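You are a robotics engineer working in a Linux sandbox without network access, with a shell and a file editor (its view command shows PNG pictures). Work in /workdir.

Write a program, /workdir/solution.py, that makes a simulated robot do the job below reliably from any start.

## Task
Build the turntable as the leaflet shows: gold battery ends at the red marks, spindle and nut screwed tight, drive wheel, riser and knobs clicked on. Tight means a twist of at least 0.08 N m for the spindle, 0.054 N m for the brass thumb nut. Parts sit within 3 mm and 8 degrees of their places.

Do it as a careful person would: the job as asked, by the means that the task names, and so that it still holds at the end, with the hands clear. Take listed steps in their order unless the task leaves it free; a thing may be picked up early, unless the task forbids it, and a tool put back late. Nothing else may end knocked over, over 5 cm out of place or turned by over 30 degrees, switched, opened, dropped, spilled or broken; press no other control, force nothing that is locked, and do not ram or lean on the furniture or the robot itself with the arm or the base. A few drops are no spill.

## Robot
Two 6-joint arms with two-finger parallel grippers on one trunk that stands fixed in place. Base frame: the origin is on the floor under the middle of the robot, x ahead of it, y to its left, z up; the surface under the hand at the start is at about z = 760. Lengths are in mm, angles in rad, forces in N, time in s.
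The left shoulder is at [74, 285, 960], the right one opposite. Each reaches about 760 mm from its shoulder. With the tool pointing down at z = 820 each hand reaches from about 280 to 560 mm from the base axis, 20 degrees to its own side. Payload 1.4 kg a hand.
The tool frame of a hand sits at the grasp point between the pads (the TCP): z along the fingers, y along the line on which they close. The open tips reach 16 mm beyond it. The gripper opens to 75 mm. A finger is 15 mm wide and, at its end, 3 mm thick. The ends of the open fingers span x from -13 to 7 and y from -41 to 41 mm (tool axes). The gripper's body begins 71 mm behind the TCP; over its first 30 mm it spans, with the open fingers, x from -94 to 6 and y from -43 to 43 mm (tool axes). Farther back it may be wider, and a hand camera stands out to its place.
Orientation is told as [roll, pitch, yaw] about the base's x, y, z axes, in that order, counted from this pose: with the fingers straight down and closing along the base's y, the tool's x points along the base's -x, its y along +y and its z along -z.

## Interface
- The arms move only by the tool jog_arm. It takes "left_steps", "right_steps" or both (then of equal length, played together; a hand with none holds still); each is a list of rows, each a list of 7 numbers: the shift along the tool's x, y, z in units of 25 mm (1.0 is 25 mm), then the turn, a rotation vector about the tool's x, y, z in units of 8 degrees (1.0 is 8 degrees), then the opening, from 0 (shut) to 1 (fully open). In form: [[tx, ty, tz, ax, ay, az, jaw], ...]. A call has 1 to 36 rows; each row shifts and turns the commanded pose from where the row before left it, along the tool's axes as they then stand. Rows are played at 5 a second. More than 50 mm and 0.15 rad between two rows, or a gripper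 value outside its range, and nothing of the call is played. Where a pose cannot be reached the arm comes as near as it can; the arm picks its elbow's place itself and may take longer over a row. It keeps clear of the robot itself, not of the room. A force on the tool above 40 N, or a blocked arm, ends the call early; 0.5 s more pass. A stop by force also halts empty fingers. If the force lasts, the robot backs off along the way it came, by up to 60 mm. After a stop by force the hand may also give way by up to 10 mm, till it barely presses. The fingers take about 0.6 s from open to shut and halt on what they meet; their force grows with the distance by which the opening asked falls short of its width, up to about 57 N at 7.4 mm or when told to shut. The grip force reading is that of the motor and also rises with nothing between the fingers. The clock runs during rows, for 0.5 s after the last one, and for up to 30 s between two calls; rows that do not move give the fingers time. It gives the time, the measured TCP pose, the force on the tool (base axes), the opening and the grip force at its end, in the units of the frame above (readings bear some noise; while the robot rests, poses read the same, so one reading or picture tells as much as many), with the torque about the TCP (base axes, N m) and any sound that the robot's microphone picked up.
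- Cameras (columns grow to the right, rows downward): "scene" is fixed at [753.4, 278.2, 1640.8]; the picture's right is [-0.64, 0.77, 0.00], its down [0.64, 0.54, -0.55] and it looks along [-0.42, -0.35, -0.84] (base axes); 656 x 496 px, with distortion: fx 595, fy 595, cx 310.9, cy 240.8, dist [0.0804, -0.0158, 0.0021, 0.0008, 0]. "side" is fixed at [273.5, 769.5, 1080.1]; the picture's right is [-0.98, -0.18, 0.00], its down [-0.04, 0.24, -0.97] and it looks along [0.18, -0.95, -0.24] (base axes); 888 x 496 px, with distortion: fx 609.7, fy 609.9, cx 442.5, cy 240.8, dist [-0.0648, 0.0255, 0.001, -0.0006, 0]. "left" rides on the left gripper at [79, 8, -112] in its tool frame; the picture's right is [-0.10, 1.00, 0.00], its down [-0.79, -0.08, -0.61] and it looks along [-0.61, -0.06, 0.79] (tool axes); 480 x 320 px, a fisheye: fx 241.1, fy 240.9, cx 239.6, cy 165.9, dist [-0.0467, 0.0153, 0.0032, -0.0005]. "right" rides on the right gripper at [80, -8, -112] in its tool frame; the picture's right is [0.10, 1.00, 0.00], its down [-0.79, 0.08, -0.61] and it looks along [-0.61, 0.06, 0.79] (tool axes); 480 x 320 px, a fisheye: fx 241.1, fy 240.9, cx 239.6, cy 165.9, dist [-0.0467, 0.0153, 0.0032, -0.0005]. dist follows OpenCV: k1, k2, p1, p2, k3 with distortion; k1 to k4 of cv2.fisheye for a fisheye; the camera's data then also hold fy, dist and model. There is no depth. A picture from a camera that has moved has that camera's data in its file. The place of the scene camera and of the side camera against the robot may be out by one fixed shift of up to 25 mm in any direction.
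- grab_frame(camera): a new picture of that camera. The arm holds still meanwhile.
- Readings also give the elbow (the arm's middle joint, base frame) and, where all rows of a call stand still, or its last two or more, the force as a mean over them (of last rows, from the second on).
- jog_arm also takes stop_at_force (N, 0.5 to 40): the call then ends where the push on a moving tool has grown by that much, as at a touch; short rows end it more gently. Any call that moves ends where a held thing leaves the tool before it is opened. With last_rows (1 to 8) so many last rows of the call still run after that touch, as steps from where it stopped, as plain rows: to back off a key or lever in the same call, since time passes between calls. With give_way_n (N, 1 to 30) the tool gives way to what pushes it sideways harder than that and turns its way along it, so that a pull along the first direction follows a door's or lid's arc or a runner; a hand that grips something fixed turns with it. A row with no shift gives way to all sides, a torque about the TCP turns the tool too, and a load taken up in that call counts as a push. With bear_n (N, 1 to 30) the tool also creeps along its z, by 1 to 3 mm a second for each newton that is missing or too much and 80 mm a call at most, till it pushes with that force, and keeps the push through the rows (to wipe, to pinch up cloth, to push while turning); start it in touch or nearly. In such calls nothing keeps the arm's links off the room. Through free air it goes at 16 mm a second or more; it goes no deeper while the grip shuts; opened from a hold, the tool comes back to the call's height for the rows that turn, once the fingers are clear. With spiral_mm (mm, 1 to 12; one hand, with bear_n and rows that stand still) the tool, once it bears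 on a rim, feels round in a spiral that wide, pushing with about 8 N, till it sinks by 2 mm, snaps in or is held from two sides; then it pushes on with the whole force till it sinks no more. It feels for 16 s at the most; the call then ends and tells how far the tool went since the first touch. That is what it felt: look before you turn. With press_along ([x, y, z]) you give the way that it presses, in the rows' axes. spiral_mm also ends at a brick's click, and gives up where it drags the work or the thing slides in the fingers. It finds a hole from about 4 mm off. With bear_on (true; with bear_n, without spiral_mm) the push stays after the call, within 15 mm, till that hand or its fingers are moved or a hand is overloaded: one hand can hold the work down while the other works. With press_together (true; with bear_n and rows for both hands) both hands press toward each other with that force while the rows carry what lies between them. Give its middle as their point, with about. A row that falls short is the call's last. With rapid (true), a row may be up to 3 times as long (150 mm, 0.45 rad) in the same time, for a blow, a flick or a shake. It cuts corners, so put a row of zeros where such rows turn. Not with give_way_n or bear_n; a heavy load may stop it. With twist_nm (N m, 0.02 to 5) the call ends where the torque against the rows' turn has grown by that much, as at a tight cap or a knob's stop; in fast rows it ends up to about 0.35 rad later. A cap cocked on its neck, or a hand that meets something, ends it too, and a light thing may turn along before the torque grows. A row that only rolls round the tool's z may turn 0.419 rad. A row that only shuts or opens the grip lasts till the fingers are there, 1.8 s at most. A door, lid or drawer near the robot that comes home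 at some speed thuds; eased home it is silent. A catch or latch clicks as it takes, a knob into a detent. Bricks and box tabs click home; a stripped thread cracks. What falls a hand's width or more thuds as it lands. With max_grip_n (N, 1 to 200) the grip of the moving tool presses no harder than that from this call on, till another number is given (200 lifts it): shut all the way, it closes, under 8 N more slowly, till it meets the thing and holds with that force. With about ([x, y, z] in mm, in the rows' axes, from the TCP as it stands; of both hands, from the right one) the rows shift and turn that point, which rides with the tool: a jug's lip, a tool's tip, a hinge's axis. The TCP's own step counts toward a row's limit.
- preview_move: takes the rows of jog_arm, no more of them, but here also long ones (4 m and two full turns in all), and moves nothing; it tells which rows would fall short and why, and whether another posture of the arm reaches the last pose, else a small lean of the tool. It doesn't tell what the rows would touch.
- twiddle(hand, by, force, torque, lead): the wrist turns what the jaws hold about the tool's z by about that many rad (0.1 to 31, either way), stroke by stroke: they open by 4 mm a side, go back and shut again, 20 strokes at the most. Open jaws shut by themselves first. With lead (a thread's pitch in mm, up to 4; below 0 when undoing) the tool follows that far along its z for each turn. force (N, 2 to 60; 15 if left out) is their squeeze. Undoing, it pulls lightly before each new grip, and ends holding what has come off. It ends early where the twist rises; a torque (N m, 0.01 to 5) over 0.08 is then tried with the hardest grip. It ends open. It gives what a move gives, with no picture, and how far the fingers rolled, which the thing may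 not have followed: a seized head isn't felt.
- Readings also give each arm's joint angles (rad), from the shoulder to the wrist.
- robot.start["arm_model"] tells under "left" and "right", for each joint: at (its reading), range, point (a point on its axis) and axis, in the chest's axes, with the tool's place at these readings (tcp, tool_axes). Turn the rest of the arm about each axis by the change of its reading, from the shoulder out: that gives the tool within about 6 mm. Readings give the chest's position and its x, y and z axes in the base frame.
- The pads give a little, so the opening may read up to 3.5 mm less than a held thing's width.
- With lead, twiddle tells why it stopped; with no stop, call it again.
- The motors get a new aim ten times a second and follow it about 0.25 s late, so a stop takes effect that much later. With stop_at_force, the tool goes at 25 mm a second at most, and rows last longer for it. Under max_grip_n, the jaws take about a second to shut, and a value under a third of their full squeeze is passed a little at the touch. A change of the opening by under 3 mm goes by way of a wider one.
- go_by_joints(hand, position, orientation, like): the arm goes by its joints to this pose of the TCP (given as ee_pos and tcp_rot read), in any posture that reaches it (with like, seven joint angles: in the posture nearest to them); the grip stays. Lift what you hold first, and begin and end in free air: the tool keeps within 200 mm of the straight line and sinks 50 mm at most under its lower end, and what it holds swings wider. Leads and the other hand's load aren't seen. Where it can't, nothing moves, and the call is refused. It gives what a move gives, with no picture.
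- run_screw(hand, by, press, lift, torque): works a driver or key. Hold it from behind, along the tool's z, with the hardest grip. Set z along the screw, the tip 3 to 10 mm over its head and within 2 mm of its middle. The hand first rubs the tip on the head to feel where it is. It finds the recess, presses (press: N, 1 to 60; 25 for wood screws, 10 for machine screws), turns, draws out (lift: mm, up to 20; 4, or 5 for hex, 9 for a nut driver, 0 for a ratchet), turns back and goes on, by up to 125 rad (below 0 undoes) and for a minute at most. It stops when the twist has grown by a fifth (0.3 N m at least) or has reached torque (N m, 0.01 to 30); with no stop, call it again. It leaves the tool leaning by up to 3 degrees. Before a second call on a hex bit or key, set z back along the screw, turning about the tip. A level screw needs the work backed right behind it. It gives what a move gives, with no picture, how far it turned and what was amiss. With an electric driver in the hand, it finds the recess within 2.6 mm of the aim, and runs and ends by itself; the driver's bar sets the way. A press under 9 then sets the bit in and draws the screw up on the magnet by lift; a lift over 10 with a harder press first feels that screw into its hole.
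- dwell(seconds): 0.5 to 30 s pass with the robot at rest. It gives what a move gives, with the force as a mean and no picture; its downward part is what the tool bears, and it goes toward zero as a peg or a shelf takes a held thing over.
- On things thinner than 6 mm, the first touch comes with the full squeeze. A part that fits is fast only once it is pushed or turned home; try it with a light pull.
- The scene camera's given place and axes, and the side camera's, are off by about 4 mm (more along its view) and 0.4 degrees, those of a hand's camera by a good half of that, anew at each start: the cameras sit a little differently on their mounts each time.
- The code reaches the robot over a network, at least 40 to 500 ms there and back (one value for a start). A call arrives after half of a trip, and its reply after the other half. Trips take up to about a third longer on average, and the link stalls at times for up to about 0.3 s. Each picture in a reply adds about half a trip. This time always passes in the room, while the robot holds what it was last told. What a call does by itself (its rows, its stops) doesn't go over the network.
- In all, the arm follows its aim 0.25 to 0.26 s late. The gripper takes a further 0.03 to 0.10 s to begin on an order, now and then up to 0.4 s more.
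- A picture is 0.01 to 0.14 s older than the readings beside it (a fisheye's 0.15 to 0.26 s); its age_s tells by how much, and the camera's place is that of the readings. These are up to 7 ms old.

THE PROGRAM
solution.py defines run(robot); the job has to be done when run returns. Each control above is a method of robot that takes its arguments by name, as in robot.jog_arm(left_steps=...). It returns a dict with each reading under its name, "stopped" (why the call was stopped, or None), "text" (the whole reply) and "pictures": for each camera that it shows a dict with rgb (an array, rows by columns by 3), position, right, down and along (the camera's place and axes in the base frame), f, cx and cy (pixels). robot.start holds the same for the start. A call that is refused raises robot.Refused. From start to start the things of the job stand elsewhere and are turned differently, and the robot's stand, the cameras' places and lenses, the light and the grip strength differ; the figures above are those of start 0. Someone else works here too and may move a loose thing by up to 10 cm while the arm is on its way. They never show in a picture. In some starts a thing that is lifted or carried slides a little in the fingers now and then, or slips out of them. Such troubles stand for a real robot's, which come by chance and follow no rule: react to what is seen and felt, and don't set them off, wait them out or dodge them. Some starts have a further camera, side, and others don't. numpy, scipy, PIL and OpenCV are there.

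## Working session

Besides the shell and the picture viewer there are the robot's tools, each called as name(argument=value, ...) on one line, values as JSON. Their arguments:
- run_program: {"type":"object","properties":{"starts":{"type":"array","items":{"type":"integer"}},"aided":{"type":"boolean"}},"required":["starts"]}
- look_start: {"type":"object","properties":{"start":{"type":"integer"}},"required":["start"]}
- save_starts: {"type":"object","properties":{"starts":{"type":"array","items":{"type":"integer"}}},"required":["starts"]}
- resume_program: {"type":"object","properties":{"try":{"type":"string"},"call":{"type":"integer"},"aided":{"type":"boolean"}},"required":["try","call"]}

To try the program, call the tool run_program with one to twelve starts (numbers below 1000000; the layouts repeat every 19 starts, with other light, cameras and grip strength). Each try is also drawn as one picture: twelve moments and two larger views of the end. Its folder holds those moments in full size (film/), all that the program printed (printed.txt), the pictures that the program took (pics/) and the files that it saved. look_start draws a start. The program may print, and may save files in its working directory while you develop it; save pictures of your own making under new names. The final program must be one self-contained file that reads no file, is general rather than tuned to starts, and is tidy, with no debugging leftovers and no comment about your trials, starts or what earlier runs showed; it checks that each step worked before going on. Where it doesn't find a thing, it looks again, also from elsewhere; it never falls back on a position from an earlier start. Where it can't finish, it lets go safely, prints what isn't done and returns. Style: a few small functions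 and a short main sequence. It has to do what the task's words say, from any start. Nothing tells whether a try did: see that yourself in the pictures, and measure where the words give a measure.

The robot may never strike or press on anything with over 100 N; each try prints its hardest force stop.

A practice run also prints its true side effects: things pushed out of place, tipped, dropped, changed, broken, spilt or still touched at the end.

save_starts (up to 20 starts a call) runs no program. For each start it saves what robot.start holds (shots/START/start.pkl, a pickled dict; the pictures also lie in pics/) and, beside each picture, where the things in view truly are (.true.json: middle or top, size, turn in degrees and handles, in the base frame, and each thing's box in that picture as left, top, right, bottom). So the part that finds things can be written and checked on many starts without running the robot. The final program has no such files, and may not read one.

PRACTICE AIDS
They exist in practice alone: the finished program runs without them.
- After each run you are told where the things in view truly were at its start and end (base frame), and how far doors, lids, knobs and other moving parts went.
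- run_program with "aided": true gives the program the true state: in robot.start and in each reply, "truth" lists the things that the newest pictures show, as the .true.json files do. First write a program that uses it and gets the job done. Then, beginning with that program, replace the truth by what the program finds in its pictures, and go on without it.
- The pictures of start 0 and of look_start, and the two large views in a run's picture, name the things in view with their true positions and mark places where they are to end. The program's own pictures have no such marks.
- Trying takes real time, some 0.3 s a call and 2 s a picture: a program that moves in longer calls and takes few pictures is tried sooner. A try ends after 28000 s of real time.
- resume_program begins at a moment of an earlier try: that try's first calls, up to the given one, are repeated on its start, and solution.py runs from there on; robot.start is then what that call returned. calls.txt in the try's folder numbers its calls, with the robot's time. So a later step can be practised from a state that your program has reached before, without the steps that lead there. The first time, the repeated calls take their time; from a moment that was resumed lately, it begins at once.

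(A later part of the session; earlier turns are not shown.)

```bash
cd /workdir && cat src/e_bench.py src/f_plan.py
```

```text
from d_arm import *


# ---------------------------------------------------------------- finding things

SLIDING = doubt((1, 1, 0), (0, 0, 1))
LIKELY, SURE, PLAIN, CELL = 0.55, 0.85, 9.3, 1.5


def guess_mat(pictures):
    """The mat's rough pose: a green rectangle with the base on its middle."""
    cell, corner = 6, np.array([0, -800, TABLE_TOP + MAT_TOP])
    ground = corner + cell * np.stack([*np.indices((160, 267)), np.zeros((160, 267))], -1)
    votes = 0
    for picture in pictures:
        pixels = picture.pixels(ground)
        votes = votes + (picture.sample(pixels, np.float32(picture.green)) - 0.2) * picture.shows(pixels)
    best = 0, None
    for angle in sorted(range(-40, 41, 4), key=abs):
        x, y = np.moveaxis((np.stack(np.indices((91, 141)), -1) - (45, 70)) * cell @ spin(Z, angle)[:2, :2], -1, 0)
        shape = 2.0 * ((abs(x) < 118) & (abs(y) < 348) & (np.hypot(x - 17, y) > 86)) - ((abs(x) < 150) & (abs(y) < 400))
        _, score, _, (column, row) = cv2.minMaxLoc(cv2.filter2D(votes, -1, shape, borderType=cv2.BORDER_CONSTANT))
        if score > best[0]:
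            best = score, pose(ground[row, column] - MAT_TOP * Z) @ spin(Z, angle)
    expect(best[0] > 0, "the mat is not in sight")
    return best[1]


def off_mat(places):
    """The way from the mat to places that are given in its axes."""
    return (places - np.clip(places, -MAT_HALF, MAT_HALF)) * (1, 1, 0)


class Bench:
    """What is known of the table: the arms, the mat, the base and the parts."""

    def __init__(self, arms, mat_frame):
        self.mat, self.base = make_mat(mat_frame), make_base(mat_frame @ pose(16.6 * X))
        self.room, self.stand = make_room(mat_frame), make_stand(None)
        self.arms, self.parts, self.album = arms, make_parts(), []
        for part in self.parts:
            if part.stand is not None:
                part.carrier, part.local = self.mat, part.stand

    def things(self, *but):
        """All whose place is known and that is in no hand."""
        return [thing for thing in (self.mat, self.base, *self.parts)
                if thing.local is not None and thing.carrier not in self.arms and thing not in but]

    def obstacles(self, *but):
        """The things, the room and the robot's stand, which is placed by where the hands truly get to in mid-range."""
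        left, right = (arm.tool(backward(pose((340, -100 * arm.sign, -110)) @ DOWN))[:3, 3] for arm in self.arms)
        self.stand.frame = pose((left + right) / 2, Z * np.arctan2(right[0] - left[0], left[1] - right[1])) @ pose((-340, 0, 110))
        return [self.room, self.stand, *self.things(*but)]

    def screens(self, *but):
        """All that may hide something from a camera."""
        return self.obstacles(*but)[1:]

    def loads(self, arm):
        return [part for part in self.parts if part.carrier is arm]

    def look(self, arm):
        """A picture from the hand's camera, placed by the mat, the base and what they carry; corrects the arm and the base."""
        picture, before = arm.picture()
        kit = [self.mat, self.base, *(part for part in self.things() if part.carrier)]
        best, screens = (0.42, picture.frame, self.base.frame, None), [*self.loads(arm), *self.screens(*kit)]
        for picture.frame, self.base.frame, slid in self.guesses(picture):
            guess = picture.frame
            for reaches in ((10, 8, 6), (7, 5, 4)):
                Edges(picture, kit, screens, 5).align({picture: 4 * before, self.base: 9 * slid * SLIDING}, reaches)
            edges = Edges(picture, kit, screens)
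            after = edges.align({picture: before, self.base: SLIDING / 4}, priors=[guess, self.base.frame])[picture]
            match = min(edges.share(credit=40), edges.share(self.base, 60) - 0.1) - 0.08 * slid
            if match > best[0]:
                best = match + 0.03, picture.frame, self.base.frame, after
            if match > 0.6:
                break
        _, picture.frame, self.base.frame, after = best
        if after is None:
            arm.doubt = arm.doubt + arm.FIRST_DOUBT / 100
            raise Mishap("the kit is not where the picture should show it")
        arm.learn(picture.frame, before, after)
        self.album = [*self.album[-2:], picture]
        return picture

    def guesses(self, picture):
        """Where the camera and the base may be, and whether the base slid: as believed, or one moved to match the edges."""
        camera, base = picture.frame, self.base.frame
        yield camera, base, False
        yield camera, base, True
        picture.frame, self.base.frame = camera, base
        slides = base @ np.vstack([shifts_within(104, 104, 0, 4) @ spin(Z, angle) for angle in range(-30, 31, 5)]) @ inverse(base)
        slides = slides[np.argsort(-Edges(picture, [self.base], self.things(), 9).scores(slides, 2.5))]
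        turns = camera @ poses(0, np.radians(shifts_within(15, 15, 7, 1)[:, :3, 3] * (1, 1, 2))) @ inverse(camera)
        turns = turns[np.argsort(-Edges(picture, self.things(), spacing=9).scores(turns, 2.5))]
        for turn, slide in zip(turns[:15:3], slides[::3]):
            yield inverse(turn) @ camera, base, False
            yield camera, slide @ base, True

    def heights(self, points, *but):
        """How high over the table the things rise at these points."""
        eye = apply(self.mat.frame, 1e5 * Z)
        rays = unit(points - eye)
        return np.maximum(1e5 + trace(self.things(*but), eye, rays)[0] * rays[:, 2], 0)

    def place(self, part):
        """Where the part's middle is, in the mat's axes."""
        return apply(inverse(self.mat.frame) @ part.frame, part.middle)

    def misfit(self, part):
        """How far the part is beside its site and over it, and by how many degrees it is turned from it."""
        site = self.base.frame @ part.site
        offset, cosines = (part.frame - site)[:3, 3], np.diag(inverse(site) @ part.frame)
        cosine = {"board": cosines.min(), "roller": abs(cosines[2])}.get(part.name, cosines[2])
        return np.hypot(*offset[:2]), offset[2], np.degrees(np.arccos(np.clip(cosine, -1, 1)))

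    def entered(self, part):
        """Whether the part has found its way into its site, however far."""
        return np.less(self.misfit(part), (4, part.depth - 0.5, 10)).all()


def sight(bench, picture, points):
    """How well a picture shows these points: from 1 for straight down to 0 for not at all."""
    steepness = unit(points - picture.frame[:3, 3])[:, 2] ** 4
    return steepness * picture.shows(picture.pixels(points)) * np.isinf(picture.trace([bench.stand], points)[0])


def evidence(picture, points, known, colours):
    """From -1 to 1, how much more the picture at these points is like one of the colours than like the known ones."""
    seen = picture.sample(picture.pixels(points)[None], picture.tints)[0]
    known, *sought = (np.linalg.norm(seen - tint(colour), axis=1) for colour in (known, *colours))
    return (known - np.min(sought, axis=0)) / (known + np.min(sought, axis=0) + 0.1)


def hunches(bench, part, pictures):
    """The places, in the mat's axes, where the pictures show most of the part's colours."""
    places = shifts_within(164, 480, 0, 4)[:, :3, 3] + (-28, 0, 9)
    places[:, 2] += bench.heights(apply(bench.mat.frame, places), part).clip(MAT_TOP, FLOOR)
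    points, votes, sights = apply(bench.mat.frame, places), np.zeros(len(places)), 0.1
    for picture in pictures:
        weights, known = sight(bench, picture, points), picture.trace(bench.screens(part), points)[1]
        votes += weights * evidence(picture, points, known, {solid.colour for solid in part.solids}).clip(0)
        votes += weights * picture.odd_at(points[None])[0].clip(0)
        sights += weights
    chart = (votes / sights / (1 + np.linalg.norm(off_mat(places), axis=1) / 100)).reshape(241, -1)
    chart = cv2.GaussianBlur(chart, (0, 0), part.bulk / 7) - cv2.GaussianBlur(chart, (0, 0), part.bulk / 2.5)
    peaks = (chart * (chart == cv2.dilate(chart, np.ones((7, 7))))).ravel()
    return places[np.argsort(-peaks)[:min(5, np.count_nonzero(peaks > max(0.01, peaks.max() / 3)))]]


def best_views(bench, pictures, point):
    """Up to three of the pictures, those that show the ground round a point best."""
    sights = [sight(bench, picture, point + shifts_within(16, 16, 0, 8)[:, :3, 3]) for picture in pictures]
    sights = np.array([each.mean() * (each > 0).mean() ** 2 for each in sights])
    return [pictures[index] for index in np.argsort(-sights)[:3] if sights[index] > sights.max() / 4]


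def resting_poses(bench, part, place):
    """For each way that the part may be turned, the poses near a place in which it would rest on whatever is there."""
    reach, radius, step = int(4 + 0.4 * part.size), int(part.size / CELL / 2 + 1) * 2, max(6, 170 / part.size)
    stable = part.stable_tilts()
    tilts = np.unique(np.hstack([0, *(np.linspace(a, b, int((b - a) / step + 2)) for a, b in zip(stable, stable[1:]))]))
    leans = np.array([part.resting(tilt) for tilt in (-step, *tilts, tilts[-1] + step)])
    cells = 2 * np.argwhere(np.ones((radius + 1, radius + 1)))
    rays = unit(np.c_[(cells - radius) * CELL, np.full(len(cells), 1e6)])
    bellies = [np.float32(trace([part.ghost(lean)], -1e6 * Z, rays)[0] - 1e6) for lean in leans]
    points = shifts_within(reach + radius, reach + radius, 0, 1)[:, [1, 0, 2], 3] * CELL
    for heading in np.linspace(0, 360, int(360 / step) if tilts.any() else 1, endpoint=False):
        frame = bench.mat.frame @ pose(place * (1, 1, 0)) @ spin(Z, heading)
        ground = np.float32(bench.heights(apply(frame, points), part)).reshape(2 * (reach + radius) + 1, -1)
        under = np.lib.stride_tricks.sliding_window_view(ground, (2 * reach + 1,) * 2)[tuple(cells.T)]
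        lifts = np.array([(under[belly < 999] - belly[belly < 999, None, None]).max(0) for belly in bellies])
        middles = lifts + (leans[:, 2] @ np.r_[part.middle, 1])[:, None, None]
        for lean, lift, rests in zip(leans[1:], lifts[1:], middles[1:-1] < np.minimum(middles[:-2], middles[2:]) + 0.2):
            if rests.any() and (not heading or abs(lean[2, 2]) < 0.9999 or part.name == "board"):
                places = np.c_[(np.argwhere(rests) - reach) * CELL, lift[rests]]
                yield frame @ poses(places, 0 * places) @ lean


def oddness(part, frames, views, beside=0):
    """How much that is foreign in the pictures the part would cover in these poses, which are turned alike,
    less that share of what it would leave beside it."""
    middles, total = frames[:, :3] @ np.r_[part.middle, 1], np.zeros(len(frames))
    around = shifts_within(9, 9, 0, 1)[:, :3, 3] * part.size / 7
    for picture in views:
        covered = np.isfinite(picture.trace([part.ghost(frames[len(frames) // 2])], middles[len(frames) // 2] + around)[0])
        total += picture.odd_at(middles[:, None] + around[covered]).sum(1)
        if beside:
            total -= beside * picture.odd_at(middles[:, None] + around[~covered]).clip(0).sum(1)
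    return total * (part.size / 7) ** 2 / part.area / max(len(views), 1)


def likely_poses(bench, part, views, place):
    """The few resting poses near a place that best account for what is foreign in the pictures and for their edges."""
    covering = [(oddness(part, frames, views), frames) for frames in resting_poses(bench, part, place)]
    found, chosen = [], []
    for scores, frames in covering[:1] + sorted(covering[1:], key=lambda each: -each[0].max())[:200]:
        best = np.argsort(-scores)[:80]
        for picture in views:
            edges = Edges(picture, [part.ghost(frames[best[0]])], [bench.mat, bench.base], 3)
            scores[best] += edges.scores(frames[best] @ inverse(frames[best[0]]), 1.5) * 2 / len(views)
        found.append((scores.max() + 0.1 * (frames[0, 2, 2] > 0.999), frames[scores.argmax()]))
    for _, frame in sorted(found, key=lambda each: -each[0]):
        if all(abs(apply(frame - other, [(0, 0, 0), 2 * part.middle + 10 * Z])).max() > 4 for other in chosen):
            chosen.append(frame)
    return chosen[:8]


def confirm(bench, part, frame, views, freedom, credit=0):
    """Fit the part from this pose to some pictures; gives how well its edges and colours then match, and its pose.

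    With credit, a part that is mostly hidden passes."""
    ghost, screens = part.ghost(frame), bench.screens(part)
    for reaches in ((4, 3), (2,)):
        left, match = freedom, 0
        for picture in map(copy.copy, views):
            edges = Edges(picture, [ghost], screens, 1)
            left = edges.align({ghost: left, picture: doubt(0.4, 0) * (len(views) > 1)}, reaches)[ghost]
            points = apply(ghost.frame, part.middle) + shifts_within(15, 15, 0, 1)[:, :3, 3] * part.size / 10
            (depth, colours), (behind, known) = picture.trace([ghost], points), picture.trace(screens, points)
            shown, matt = picture.shows(picture.pixels(points)) & (depth < behind), 1 - colours[:, 3] ** 4
            likeness = evidence(picture, points, known, [colours]).clip(-matt, matt + (known == GREEN).all(1))
            match += edges.share(credit=credit) + likeness[shown].sum() / (shown.sum() + 10)
    return match / (len(views) + 0.1), ghost.frame


def best_fit(bench, part, frames, views):
    """Fit the part from each of these poses, as it rests there and askew; gives the best rating and its pose."""
    def rated(starts, freedom, handicap):
        fits = [confirm(bench, part, start, views, freedom) for start in starts]
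        return sorted(((match + oddness(part, frame[None], views, 0.3)[0] - 0.1 * (frame[2, 2] < 0.9) - handicap, frame)
                       for match, frame in fits), key=lambda fit: -fit[0])

    resting = rated(frames, 9 * SLIDING, 0)
    return max(resting + rated([frame for _, frame in resting[:4]], doubt(3, 8), 0.15), key=lambda fit: fit[0])


def search(bench, part, pictures, least=LIKELY, loyalty=0.0):
    """Look for a part all over some pictures, with so much favour for its believed place; tells whether it was found."""
    for picture in pictures:
        picture.mark_oddities(bench.screens(part))
    berths = [raised(bench.base.frame @ part.site, height) for height in (0, 4, 8)]
    berths += [] if part.stand is None else [bench.mat.frame @ part.stand]
    fits = [best_fit(bench, part, [frame], best_views(bench, pictures, frame[:3, 3])) for frame in berths]
    for place in hunches(bench, part, pictures):
        views = best_views(bench, pictures, apply(bench.mat.frame, place))
        match, frame = best_fit(bench, part, likely_poses(bench, part, views[:2], place), views)
        fits.append((match - max(np.linalg.norm(off_mat(place)) - 80, 0) / 150, frame))
        if match > PLAIN and not loyalty:
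            break
    if loyalty:
        fits = [(match - loyalty * (np.linalg.norm(apply(frame - part.frame, part.middle)) > 25), frame) for match, frame in fits]
    match, frame = max(fits, key=lambda fit: fit[0])
    search.fits = fits
    if match > least:
        part.carrier, part.frame = None, frame
    return match > least


def spot(bench, picture, part, reach):
    """Find just where a part rests that should be within reach of its believed place; tells whether it is there."""
    around = pose(apply(part.frame, part.middle))
    angles = range(-20, 21, 5) if reach > 3 and (part.name == "board" or abs(part.frame[2, 2]) < 0.9) else [0]
    slides = around @ np.vstack([shifts_within(reach, reach, 0, 1.2) @ spin(Z, angle) for angle in angles]) @ inverse(around)
    slide = slides[Edges(picture, [part], bench.screens(part)).scores(slides, 1.2).argmax()]
    kept, slid = (confirm(bench, part, start, [picture], SLIDING, 12) for start in (part.frame, slide @ part.frame))
    match, frame = slid if slid[0] > kept[0] + 0.08 else kept
    if match > LIKELY:
        part.frame = frame
    return match > LIKELY


def find_hole(bench, part, pictures):
    """A knob's ends differ only in the hole: turn it round if the ends that the pictures show say so."""
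    votes, face = 0, shifts_within(5, 5, 0, 1)[:, :3, 3]
    for picture in pictures:
        if spot(bench, picture, part, 2.5):
            facing = unit(apply(inverse(part.frame), picture.frame[:3, 3]) - part.middle)[2]
            shades = picture.sample(picture.pixels(apply(part.frame, face + 2 * (facing > 0) * part.middle)).reshape(11, 11, 2))
            votes += facing ** 3 * (shades[4:7, 4:7].mean() / np.median(shades) - 0.85)
    if votes < 0:
        part.frame = part.frame @ pose(2 * part.middle) @ DOWN


def spot_in_hand(bench, picture, part):
    """Find whether a held part has slid down between the pads or turned about them; tells whether it is still there."""
    tool, believed = part.carrier.frame, part.frame
    ways = np.array([np.r_[Z, 0, 0, 0], np.r_[np.cross(tool[:3, 1], believed[:3, 3] - apply(tool, PAD)), tool[:3, 1]] / 20])
    slips = np.array([raised(tool @ pose(PAD) @ spin(Y, angle) @ pose(-PAD) @ inverse(tool), rise)
                      for angle in range(-30, 31, 3) for rise in range(-12, 7)])
    slip = slips[Edges(picture, [part], bench.things()).scores(slips, 1.2).argmax()]
    kept, _ = confirm(bench, part, believed, [picture], doubt(0.1, 0.1), 12)
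    match, frame = confirm(bench, part, slip @ believed, [picture], ways.T @ ways, 12)
    if match > kept + 0.22:
        part.frame = frame
    return max(match, kept) > 0.6 * LIKELY
from e_bench import *


# ---------------------------------------------------------------- planning

HOVER, MARGIN, EASY = 28, 12, 9


def effort(arm, tools, lift=0):
    """How awkward the arm finds these tool poses and the same ones lifted; infinite where it cannot take them."""
    tilt = np.degrees(np.arccos(-tools[..., 2, 2].clip(-1, 1)))
    cost, down = np.full(tilt.shape, np.inf, np.float32), tilt < 62
    cost[down] = 1 + (tilt[down] / 25) ** 2 + 0.8 * arm.strain(tools[down]) + 0.2 * arm.strain(raised(tools[down], lift))
    return cost


def crowding(tool, gap, obstacles):
    """The cost of the hand's nearness to other things; infinite where it would meet them."""
    fingers = clearance(make_hand(gap), tool, obstacles, 5)
    body = clearance(make_hand(gap, True), tool, obstacles, 18) - 5
    return 2 / (fingers + 0.2) + 8 / body - 1 if min(fingers, body) > 0 else np.inf


def own_room(arm, tool, gap):
    """How near the hand comes to the robot's stand where the arm itself takes that to be, up to 15 mm."""
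    return min(clearance(make_hand(gap, body), forward(arm.solve(tool)), [arm.stand], 15) for body in (False, True))


def hindrance(bench, arm, tool, gap, obstacles):
    """The cost of crowding, and more where the arm shies away from the robot's stand or that hides the fingers' work."""
    eye = (raised(tool, HOVER) @ arm.mount)[:3, 3]
    hidden = np.isfinite(trace([bench.stand], eye, unit(tool[None, :3, 3] - eye))[0][0])
    return crowding(tool, gap, obstacles) + (15 - own_room(arm, tool, gap)) ** 2 / 12 + 6 * hidden


def roomiest_grip(bench, arm, part, hold):
    """The cost, the hold and the opening for a grip on the part where it is: in a tight spot, higher up or less open."""
    width, obstacles, best = part.width_in(hold), bench.obstacles(part), (np.inf, hold, OPEN)
    for cost, rise, margin in ((0, 0, MARGIN), (3, 0, MARGIN // 2), (5, 2.5, MARGIN), (8, 2.5, MARGIN // 2)):
        tool = raised(part.frame @ hold, rise)
        if cost < best[0] and np.isfinite(crowding(tool, width, obstacles)):
            cost += hindrance(bench, arm, tool, width + margin, obstacles)
            best = min(best, (cost, inverse(part.frame) @ tool, width + margin), key=lambda grip: grip[0])
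    return best


def cheapest_route(bench, part, stops):
    """The cheapest way to take a part from the first stop to the second, set down at others between where that helps.

    Gives the cost, and for the first leg the arm, the stop where it ends and the holds at both of its ends."""
    checked, obstacles, grips = set(), bench.obstacles(part), len(part.holds)
    lifts = [HOVER, HOVER + part.depth] + [HOVER] * len(stops)
    costs = np.array([np.vstack([effort(arm, stop @ part.holds, lift) for arm in bench.arms]) for stop, lift in zip(stops, lifts)])
    costs[0, [grips - 2, grips - 1, -2, -1]] += 4
    costs[1, [grips - 2, grips - 1, -2, -1]] = np.inf
    if part.joint == "screw":
        costs[1] += 60 / (costs[1] < EASY).sum(1, keepdims=True).clip(1)
    graph = np.zeros((len(stops) + 2 * grips,) * 2)
    while True:
        graph[:len(stops), len(stops):] = costs.min(2)
        total, after = dijkstra(graph, False, 1, True)
        if np.isinf(total[0]):
            return np.inf, None, None, None, None
        stop, visits = 0, []
        while stop != 1:
            grip, ends = after[stop] - len(stops), (stop, after[after[stop]])
            visits += [(end, grip, costs[end, grip].argmin()) for end in ends]
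            stop = ends[1]
        holds = [part.holds[grip % grips, turn] for _, grip, turn in visits]
        if checked.issuperset(visits):
            return total[0], bench.arms[visits[0][1] // grips], visits[1][0], *holds[:2]
        for visit, hold in zip(visits, holds):
            stop, arm = visit[0], bench.arms[visit[1] // grips]
            if visit not in checked and stop == 0:
                costs[visit] += roomiest_grip(bench, arm, part, hold)[0]
            elif visit not in checked:
                gap = part.width_in(hold) + (MARGIN // 2 if stop == 1 else MARGIN)
                costs[visit] += hindrance(bench, arm, stops[stop] @ hold, gap, obstacles)
        checked.update(visits)


def free_places(bench, part, near):
    """Points on the mat where there is room to set the part down, the nearest first."""
    places = apply(bench.mat.frame, shifts_within(90, 300, 0, 30)[:, :3, 3] + MAT_TOP * Z)
    room = Thing("room", [Tube(part.size + 12, 2, 50, GREY)])
    return (place for place in sorted(places, key=lambda place: np.linalg.norm(place - near))
            if clearance(room, pose(place), bench.things(part), 1) > 0)


def plan_leg(bench, part):
    """The arm that takes the part next, its hold on it, the thing that the part goes to and its pose on that."""
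    stops = [part.frame, bench.base.frame @ part.site]
    cost, arm, end, hold, last_hold = cheapest_route(bench, part, stops)
    if cost > 20 and part.name != "board" and not bench.entered(part):
        places = list(itertools.islice(free_places(bench, part, bench.base.frame[:3, 3]), 24))
        for attitude in map(part.resting, part.stable_tilts()):
            lying = abs(attitude[2, 2]) < 0.2
            if abs(attitude[2, 2] - part.site[2, 2]) < 0.1 or (lying and part.frame[2, 2] < 0.5):
                stops += [pose(place) @ spin(Z, angle) @ attitude for place in places for angle in range(0, 360, 45 if lying else 360)]
        cost, arm, end, hold, last_hold = cheapest_route(bench, part, stops)
    expect(np.isfinite(cost), "no hand can take it to its place")
    target = bench.base if end == 1 else bench.mat
    return arm, hold, target, inverse(target.frame) @ stops[end] @ last_hold @ inverse(hold)


def room_at(bench, arm, tool, obstacles, enough):
    """How near the hand and its load come to anything with the tool at this pose."""
    gap = round(max(arm.gap, arm.opening))
    for thing in (make_hand(gap), make_hand(gap, True), *bench.loads(arm)):
        enough = clearance(thing, tool @ thing.local, obstacles, enough)
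    return min(enough, own_room(arm, tool, gap))


def over(bench, tool):
    """The tool's pose raised till the fingertips are above all that stands near them."""
    top = TABLE_TOP + bench.heights(tool[:3, 3] + shifts_within(32, 32, 0, 4)[:, :3, 3]).max()
    return raised(tool, max(HOVER, top + TIP + 10 - tool[2, 3]))


def travel(bench, arm, frame):
    """Take the tool to a pose on the flattest arch that keeps the hand and its load clear."""
    obstacles, joints, ways = bench.obstacles(), arm.solve(frame), []
    count = max(strides(arm.frame, frame, 22), int(abs(joints - arm.joints).max() / 0.12) + 1)
    direct = np.array([arm.tool(each) for each in np.linspace(arm.joints, joints, count + 1)])
    arch = np.minimum(1, 0.4 + np.minimum(np.arange(count + 1), np.arange(count, -1, -1)) / 5)
    for up, ahead in ((0, 0), (20, 0), (45, 0), (45, -50), (45, 50), (90, 0), (90, 80), (150, 0)):
        path = np.clip(arm.solve(poses(np.outer(arch, (ahead, 0, up)), 0 * direct[:, 0, :3]) @ direct), LOWEST, HIGHEST)
        room = 12
        for each in path[1:-1]:
            room = room_at(bench, arm, arm.tool(each), obstacles, room)
        ways.append((room, [*path, joints] if up else path[1:]))
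        if room == 12:
            break
    arm.follow(np.array(max(ways, key=lambda way: way[0])[1]))


def make_way(bench, arm=None):
    """Send every other arm home."""
    for other in bench.arms:
        if other is not arm and abs(other.joints - other.home).max() > 0.1:
            travel(bench, other, other.tool(other.home))


def peer(bench, point, distance, arms):
    """Take a picture of a point with the arm that sees it most easily, from above and from elsewhere than the last ones."""
    aims = np.array([spin(Z, yaw) @ spin(Y, 180 - tilt) for yaw in range(-120, 121, 15) for tilt in range(-30, 41, 10)])
    tools, obstacles, choices = pose(point) @ aims @ pose((-35, 0, -distance)), bench.obstacles(), []
    for arm in arms:
        eyes = (tools @ arm.mount)[:, :3, 3]
        costs = effort(arm, tools) + 20 * (1 - unit(eyes - point)[:, 2]) + abs(arm.solve(tools) - arm.joints).max(1)
        costs += sum(4 * np.exp(-((eyes - seen.frame[:3, 3]) ** 2).sum(1) / 80 ** 2) for seen in bench.album)
        choices += [(cost, arm, tool) for cost, tool in zip(costs, tools) if np.isfinite(cost)]
    for _, arm, tool in sorted(choices, key=lambda choice: choice[0]):
        if hindrance(bench, arm, raised(tool, -8), OPEN, obstacles) < 0.1:
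            make_way(bench, arm)
            arm.opening = OPEN
            travel(bench, arm, tool)
            return bench.look(arm)
    raise Mishap("no camera can be taken there")


def views(bench, places, distance=120, arms=None):
    """Pictures of these places, given in the mat's axes, as far as they can be had."""
    pictures = []
    for place in places:
        with contextlib.suppress(Mishap):
            pictures.append(peer(bench, apply(bench.mat.frame, place), distance, arms or bench.arms))
    return pictures
```

```bash
cd /workdir && cat src/g_work.py
```

```text
from f_plan import *


# ---------------------------------------------------------------- handling

GRIP, PUSHES = 25, {"loose": 4, "screw": 8, "snug": 8, "click": 15}
PITCH, THREAD_TURNS, TWIST, HELD_BACK = 1.25, 6, 0.12, np.radians(1.6)


def close_on(arm, width, force=GRIP):
    arm.shut(force)
    expect(abs(arm.gap - width + 1.3) < 2.7, "the fingers missed it")


def grasp(bench, arm, part, hold, just_found):
    """Take hold of the part, and see how it then sits between the fingers."""
    _, hold, arm.opening = roomiest_grip(bench, arm, part, hold)
    arm.heard = ""
    travel(bench, arm, over(bench, part.frame @ hold))
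    expect(spot(bench, bench.look(arm), part, 12) or just_found, "it is not where it was seen")
    arm.glide(raised(over(bench, part.frame @ hold), -6), raised(part.frame @ hold, 1))
    arm.settle(part.frame @ hold, PAD, 1.0, 0.9)
    close_on(arm, part.width_in(hold))
    picture, across = bench.look(arm), arm.frame[:3, 1]
    part.frame = pose(across * (across @ (arm.frame - part.frame @ hold)[:3, 3])) @ part.frame
    spot(bench, picture, part, 2.5)
    part.ride_on(arm)
    slip, axis = twist_between(inverse(hold), part.local), hold[2, :3]
    part.local = nudged(inverse(hold), np.r_[slip[:3] * (1, 0, 1), slip[4] * Y + axis * (axis @ slip[3:])])


def lift(bench, arm, part):
    arm.burden, part.turns = part.weight, 0
    arm.glide(over(bench, arm.frame))


def check_hold(bench, arm, part):
    picture = bench.look(arm)
    expect(arm.gap > 5 and spot_in_hand(bench, picture, part), "it has slipped")
    return picture


def approach(arm, part, frame):
    """Bring the held part to 4 mm over a pose, from where the shoulder alone lowers it onto that."""
    tool, foot = frame @ inverse(part.local), part.local[:3, 3]
    joints = arm.solve(tool)
    joints[1] += 4 / arm.levers(foot)[2, 1]
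    arm.glide(arm.tool(joints))
    arm.settle(arm.tool(joints), foot, 1.5, 2)


def dip(arm, part, mouth):
    """Lower the held part through the mouth of its site; gives where it gets to from there."""
    tool, foot = mouth @ inverse(part.local), part.local[:3, 3]
    arm.settle(tool, foot, np.inf, 0.45)
    entered = arm.joints - np.eye(6)[1] * ((part.frame - mouth)[2, 3] + 1.5) / arm.levers(foot)[2, 1]
    onward = arm.line(tool, raised(tool, -3.5), 2) - arm.solve(tool)
    arm.follow(np.vstack([np.linspace(arm.joints, entered, 4)[1:], entered + onward]))
    return (part.frame - mouth)[:3, 3]


def rub(arm, part, mouth):
    """Push the held part down and round, harder with each circle, till it drops into the mouth or slides off."""
    rest, levers = arm.joints, arm.levers(part.local[:3, 3])
    circle = np.array([apply(spin(Z, angle), X) for angle in range(45, 361, 45)])
    for force in (0.7, 1.5, 2.2, 2.8):
        arm.play(rest + (force * circle + (arm.burden - 5) * Z) @ levers / STIFFNESS)
        reached = (part.frame - mouth)[:3, 3]
        note("  rub", reached)
        if reached[2] < -2.5 or np.hypot(*reached[:2]) > 4:
            return


def sink(bench, arm, part):
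    """Lower the held part straight into its site as far as it goes freely; gives the height that is left."""
    left, aim = bench.misfit(part)[1], np.inf
    while 0 < aim and 1 < left < aim + 4:
        aim = max(left - 14, -2)
        arm.glide(raised(arm.frame, aim - left), stride=4)
        left = bench.misfit(part)[1]
    return left


def goes_in(bench, arm, part, least):
    """Whether the held part is so far past the mouth of its site and, unless a thread holds it up, sinks on from there."""
    below = bench.entered(part) and bench.misfit(part)[1] < part.depth - least
    return below and (part.joint == "screw" or sink(bench, arm, part) < part.depth - 3.5 and bench.entered(part))


def insert(bench, arm, part, seat):
    """Take the held part into its site. Where it meets the rim, try where the way in is then most likely."""
    travel(bench, arm, raised(bench.base.frame @ seat @ inverse(part.local), part.depth + 16))
    check_hold(bench, arm, part)
    offsets, drift = shifts_within(4, 4, 0, 0.25)[:, :3, 3], 0
    chances = np.exp(-((offsets ** 2).sum(1) + (offsets @ arm.frame[:3, 1]) ** 2) / 5)
    for attempt in range(14):
        approach(arm, part, raised(bench.base.frame @ seat, part.depth))
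        check_hold(bench, arm, part)
        aim = offsets[chances.argmax()] - drift
        mouth = pose(aim + part.depth * Z) @ bench.base.frame @ seat
        reached = dip(arm, part, mouth)
        note("DIP", part, attempt, aim[:2], reached + aim)
        if goes_in(bench, arm, part, 2):
            return
        if part.site[2, 2] > 0.5:
            rub(arm, part, mouth)
            if goes_in(bench, arm, part, 1.3):
                return
        chances *= 1 - 0.7 * np.exp(-((offsets - aim - reached)[:, :2] ** 2).sum(1) / 2)
        drift = 0.6 * drift + 0.4 * reached.clip(-3, 3) * (1, 1, 0)
        arm.glide(raised(arm.frame, part.depth + 4 - bench.misfit(part)[1]))
    raise Mishap("it does not go in")


def push_home(bench, arm, part):
    """Push the held part till it clicks or is at its height."""
    for force in np.array([1, 1.5, 2]) * PUSHES[part.joint]:
        sink(bench, arm, part)
        arm.press(force)
        note("PRESSED", np.array(bench.misfit(part)))
        if "snap" in arm.heard or (part.joint != "click" and bench.misfit(part)[1] < 1.5):
            return
    expect(bench.misfit(part)[1] < (1 if part.joint == "click" else 2.5), "it does not go home")


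def swing(bench, arm, part, tool):
    """The first and last turn about the part's axis, in degrees and clockwise, that the tool can go through."""
    obstacles, angles = bench.obstacles(part), [0, -10]
    for step in (10, -10) * 19:
        angle = max(angles) + step if step > 0 else min(angles) + step
        if len(angles) < 21 and effort(arm, tool(angle)) < EASY + effort(arm, tool(0)):
            angles += [angle] * int(crowding(tool(angle), part.width + MARGIN, obstacles) < 2)
    return max(angles), min(angles)


def arc(arm, tool, start, end):
    """Joint angles that take the tool from one turn to the other."""
    return arm.solve(np.array([tool(angle) for angle in np.linspace(start, end, 2 + int(abs(end - start) / 7.3))[1:]]))


def stroke(arm, tool, start, end):
    """Turn the part in one go; tells whether a rising twist has stopped that."""
    try:
        arm.follow(arc(arm, tool, start, end), 4, twist_nm=TWIST)
    except Mishap:
        return True
    return False


def tighten(arm, tool, start, end):
    """Turn the part by small steps; tells whether it has come to hold the wrist back with about 0.2 N m."""
    for angle in np.arange(start, max(start - 70, end), -2.5):
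        arm.follow(arm.solve(np.array([tool(angle - 2), tool(angle - 2.5)])), 8)
        note("PROBE", angle, np.degrees(arm.aim - arm.joints), arm.gap, arm.reply[arm.side + "_finger_force"], arm.reply[arm.side + "_wrist_torque"][2])
        if (arm.joints - arm.aim)[5] > HELD_BACK:
            return True
    return False


def screw(bench, arm, part, hold):
    """Turn the held part clockwise, stroke by stroke, to the end of its thread; then tighten it in a new and firmer grip."""
    arm.press(PUSHES["screw"])
    seat, grip = pose(part.site[:3, 3], Z * turn_of(part.frame)[2]), inverse(part.local)
    angle, stopped, stops = 0, False, 0

    def tool(angle):
        return pose(bench.base.frame[:3, 3]) @ spin(Z, angle) @ on_thread(seat) @ grip

    def on_thread(frame):
        return raised(frame, PITCH * max(THREAD_TURNS - part.turns, 0))

    first, last = swing(bench, arm, part, tool)
    note("swing", first, last, bench.misfit(part)[1])
    while not (stopped and part.turns > THREAD_TURNS - 0.3 and tighten(arm, tool, angle, last)):
        expect("crack" not in arm.heard and stops < 5, "its thread does not run")
        stopped = not stopped and (stroke(arm, tool, angle, last) or part.turns > THREAD_TURNS + 0.3)
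        reached = np.degrees(turn_of(arm.frame @ inverse(tool((angle + last) / 2)))[2]) + (angle + last) / 2
        part.turns += (angle - reached) / 360
        note("STROKE", part.turns, reached, (arm.frame - tool(reached))[:3, 3], np.degrees(arm.aim - arm.joints))
        angle, grip, stops = first, hold, stops + stopped
        arm.open(part.width + MARGIN + 4)
        arm.follow(arc(arm, tool, reached, first))
        part.carrier, part.local = bench.base, on_thread(part.site)
        bench.look(arm)
        arm.settle(tool(first), PAD, 1.5, 1.5)
        close_on(arm, part.width, GRIP + 10 * stopped)


def looks_bare(picture, part, place):
    """Whether the picture shows nothing but the mat round a place, as far as the held part lets it."""
    points = place + shifts_within(10, 10, 0, 1)[:, :3, 3] * (part.size + 8) / 14
    shown = picture.shows(picture.pixels(points)) & np.isinf(picture.trace([part], points)[0])
    return (shown & (evidence(picture, points, GREEN, (SLATE, WHITE, BLACK)) > 0)).sum() < 70


def set_down(bench, arm, part, frame):
    """Lower the held part onto the mat, turned as in `frame`, at the nearest place that proves bare."""
    foot = np.r_[apply(frame, part.middle)[:2], apply(frame, part.points)[:, 2].min()]
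    for place in itertools.islice(free_places(bench, part, foot), 30):
        tool = pose(place - foot) @ frame @ inverse(part.local)
        if np.isfinite(effort(arm, tool) + crowding(raised(tool, 2), round(arm.gap) + MARGIN, bench.obstacles())):
            travel(bench, arm, raised(tool, 30))
            if looks_bare(check_hold(bench, arm, part), part, place):
                arm.glide(pose(place - foot - 1.5 * Z) @ frame @ inverse(part.local), stride=4)
                return release(bench, arm, part, None, pose(place - foot) @ frame)
    raise Mishap("there is no room to set it down")


def release(bench, arm, part, carrier, local):
    arm.open(arm.gap + 1.5 + MARGIN / 2)
    part.carrier, part.local = carrier, local
    arm.glide(over(bench, arm.frame))


def seated(bench, picture, part):
    """Whether the picture shows the part in its site, and not higher up."""
    site, play = bench.base.frame @ part.site, 0.3 if part.site[2, 2] > 0.5 else 1
    home, high = (confirm(bench, part, raised(site, height), [picture], doubt((play, play, 2.5), 1), 12) for height in (0, 5))
    match, frame = high if high[0] > home[0] + 0.05 else home
    note("  seated", part, match, (frame - site)[:3, 3])
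    return match > 0.75 * LIKELY and (frame - site)[2, 3] < 2.2 + 2 * play


def carry(bench, part, just_found):
    """Take the part to its site and fasten it, or to a place from where that can be done."""
    arm, hold, target, seat = plan_leg(bench, part)
    entered = bench.entered(part)
    make_way(bench, arm)
    try:
        grasp(bench, arm, part, hold, just_found)
        if not entered:
            lift(bench, arm, part)
            if target is bench.mat:
                return set_down(bench, arm, part, target.frame @ seat)
            insert(bench, arm, part, seat)
            if part.joint == "screw" and arm.frame[2, 2] > -0.7:
                return release(bench, arm, part, None, raised(bench.base.frame @ seat, 8))
        if part.joint == "screw":
            screw(bench, arm, part, hold)
        else:
            push_home(bench, arm, part)
        release(bench, arm, part, bench.base, part.site)
        expect(seated(bench, bench.look(arm), part), "it does not sit in its site")
    except Mishap:
        arm.failures.append(arm.joints)
        let_go(bench, arm, part)
        raise


def let_go(bench, arm, part):
    """After a mishap, put down what the hand still carries and back off."""
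    with contextlib.suppress(Mishap):
        if part.carrier is arm and arm.gap > 1 and not bench.entered(part):
            return set_down(bench, arm, part, part.frame)
    part.ride_on(None)
    if not arm.opening:
        arm.open(max(arm.gap, part.width) + MARGIN / 2)
    arm.glide(over(bench, arm.frame))


# ---------------------------------------------------------------- the job

HALF_SURVEY = np.array([(-130, 80, 15), (10, 160, 15), (-130, 240, 15), (10, 320, 15), (-90, 400, 15)])
SURVEY = [(10, 0, 15), *HALF_SURVEY, *HALF_SURVEY * (1, -1, 1)]
AROUND = np.array([(70, 70, 0), (-70, 70, 0), (-70, -70, 0), (70, -70, 0)])


def find_kit(robot):
    """Find the mat roughly with all cameras, then exactly with each hand's."""
    arms = [Arm(robot, side) for side in ("left", "right")]
    pictures = [Picture(data) for data in robot.start["pictures"].values()]
    for turn in (0, 0.5, 0.9):
        for arm in arms:
            arm.jump(arm.home - turn * arm.sign * np.eye(6)[0])
        pictures += [Picture(robot.grab_frame(camera=name)["pictures"][name]) for name in robot.start["pictures"]]
        with contextlib.suppress(Mishap):
            bench = Bench(arms, guess_mat(pictures))
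            if any([views(bench, [(-20, 40 * arm.sign, 15)], arms=[arm]) for arm in arms[::-1]]):
                return bench
    raise Mishap("the kit cannot be found")


def make_sure(bench, part, pictures, least):
    """Search the pictures for a part and then look at the find from nearby, adding those pictures; tells whether it is found."""
    if not search(bench, part, pictures, least):
        return False
    along = 100 * (inverse(bench.mat.frame) @ part.frame)[:3, 2] * (1, 1, 0) * (part.name == "knob")
    closer = views(bench, bench.place(part) + [along, -along], 75)
    pictures += closer
    found = search(bench, part, closer or pictures, loyalty=0.3)
    if found and part.name == "knob":
        find_hole(bench, part, closer)
    return found


def take_stock(bench):
    """Find the loose parts: first those that are plain to see, the large ones before the small ones."""
    pictures = views(bench, SURVEY)
    loose = sorted((part for part in bench.parts if part.local is None), key=lambda part: -part.width)
    for part in [part for part in loose if not search(bench, part, pictures, SURE) or part.frame[2, 2] < 0.9]:
        make_sure(bench, part, pictures, LIKELY)


def find(bench, part):
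    """Look for a part where it was last known, round there and then everywhere, and make sure of it from nearby."""
    rounds, pictures = [SURVEY, SURVEY], []
    if part.local is not None:
        last = bench.place(part) * (1, 1, 0) + 20 * Z
        rounds = [[last] * 2, last + AROUND, *rounds]
    for places in rounds:
        pictures += views(bench, places)
        if make_sure(bench, part, pictures, LIKELY if places is SURVEY else SURE):
            return
    raise Mishap(f"the {part.name}: it cannot be found")


def fit(bench, part):
    """Get a part into its site, finding it anew after each mishap."""
    trouble = None if part.local is not None else "it was not seen"
    for arm in bench.arms:
        arm.failures = []
    for _ in range(12):
        if trouble:
            find(bench, part)
        try:
            trouble = carry(bench, part, just_found=bool(trouble))
        except Mishap as mishap:
            trouble = mishap
        if part.carrier is bench.base:
            return
    raise Mishap(f"the {part.name}: {trouble or 'it cannot be turned the right way'}")


def assemble(bench, parts):
    """Fit these parts in turn, look them over from two sides, and fit anew what is not seen in its site."""
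    for _ in range(3):
        for part in parts:
            if part.carrier is not bench.base:
                fit(bench, part)
        pictures = views(bench, [apply(inverse(bench.mat.frame) @ bench.base.frame, (-30, 0, 50))] * 2, 90)
        amiss = [part for part in parts if pictures and not any(seated(bench, picture, part) for picture in pictures)]
        if not amiss:
            return
        for part in amiss:
            part.ride_on(None)
    raise Mishap(f"the {amiss[0].name} does not stay in its site")


def run(robot):
    bench = None
    try:
        bench = find_kit(robot)
        take_stock(bench)
        assemble(bench, bench.parts[:11])
        assemble(bench, bench.parts[11:])
        print("The turntable is built.")
    except (Mishap, robot.Refused) as mishap:
        left = [part.name for part in bench.parts if part.carrier is not bench.base] if bench else ["everything"]
        print(f"Stopped at {mishap}. Not fitted: {', '.join(left)}.")
    if bench:
        with contextlib.suppress(Mishap, robot.Refused):
            make_way(bench)


def note(*what):
    pass
```

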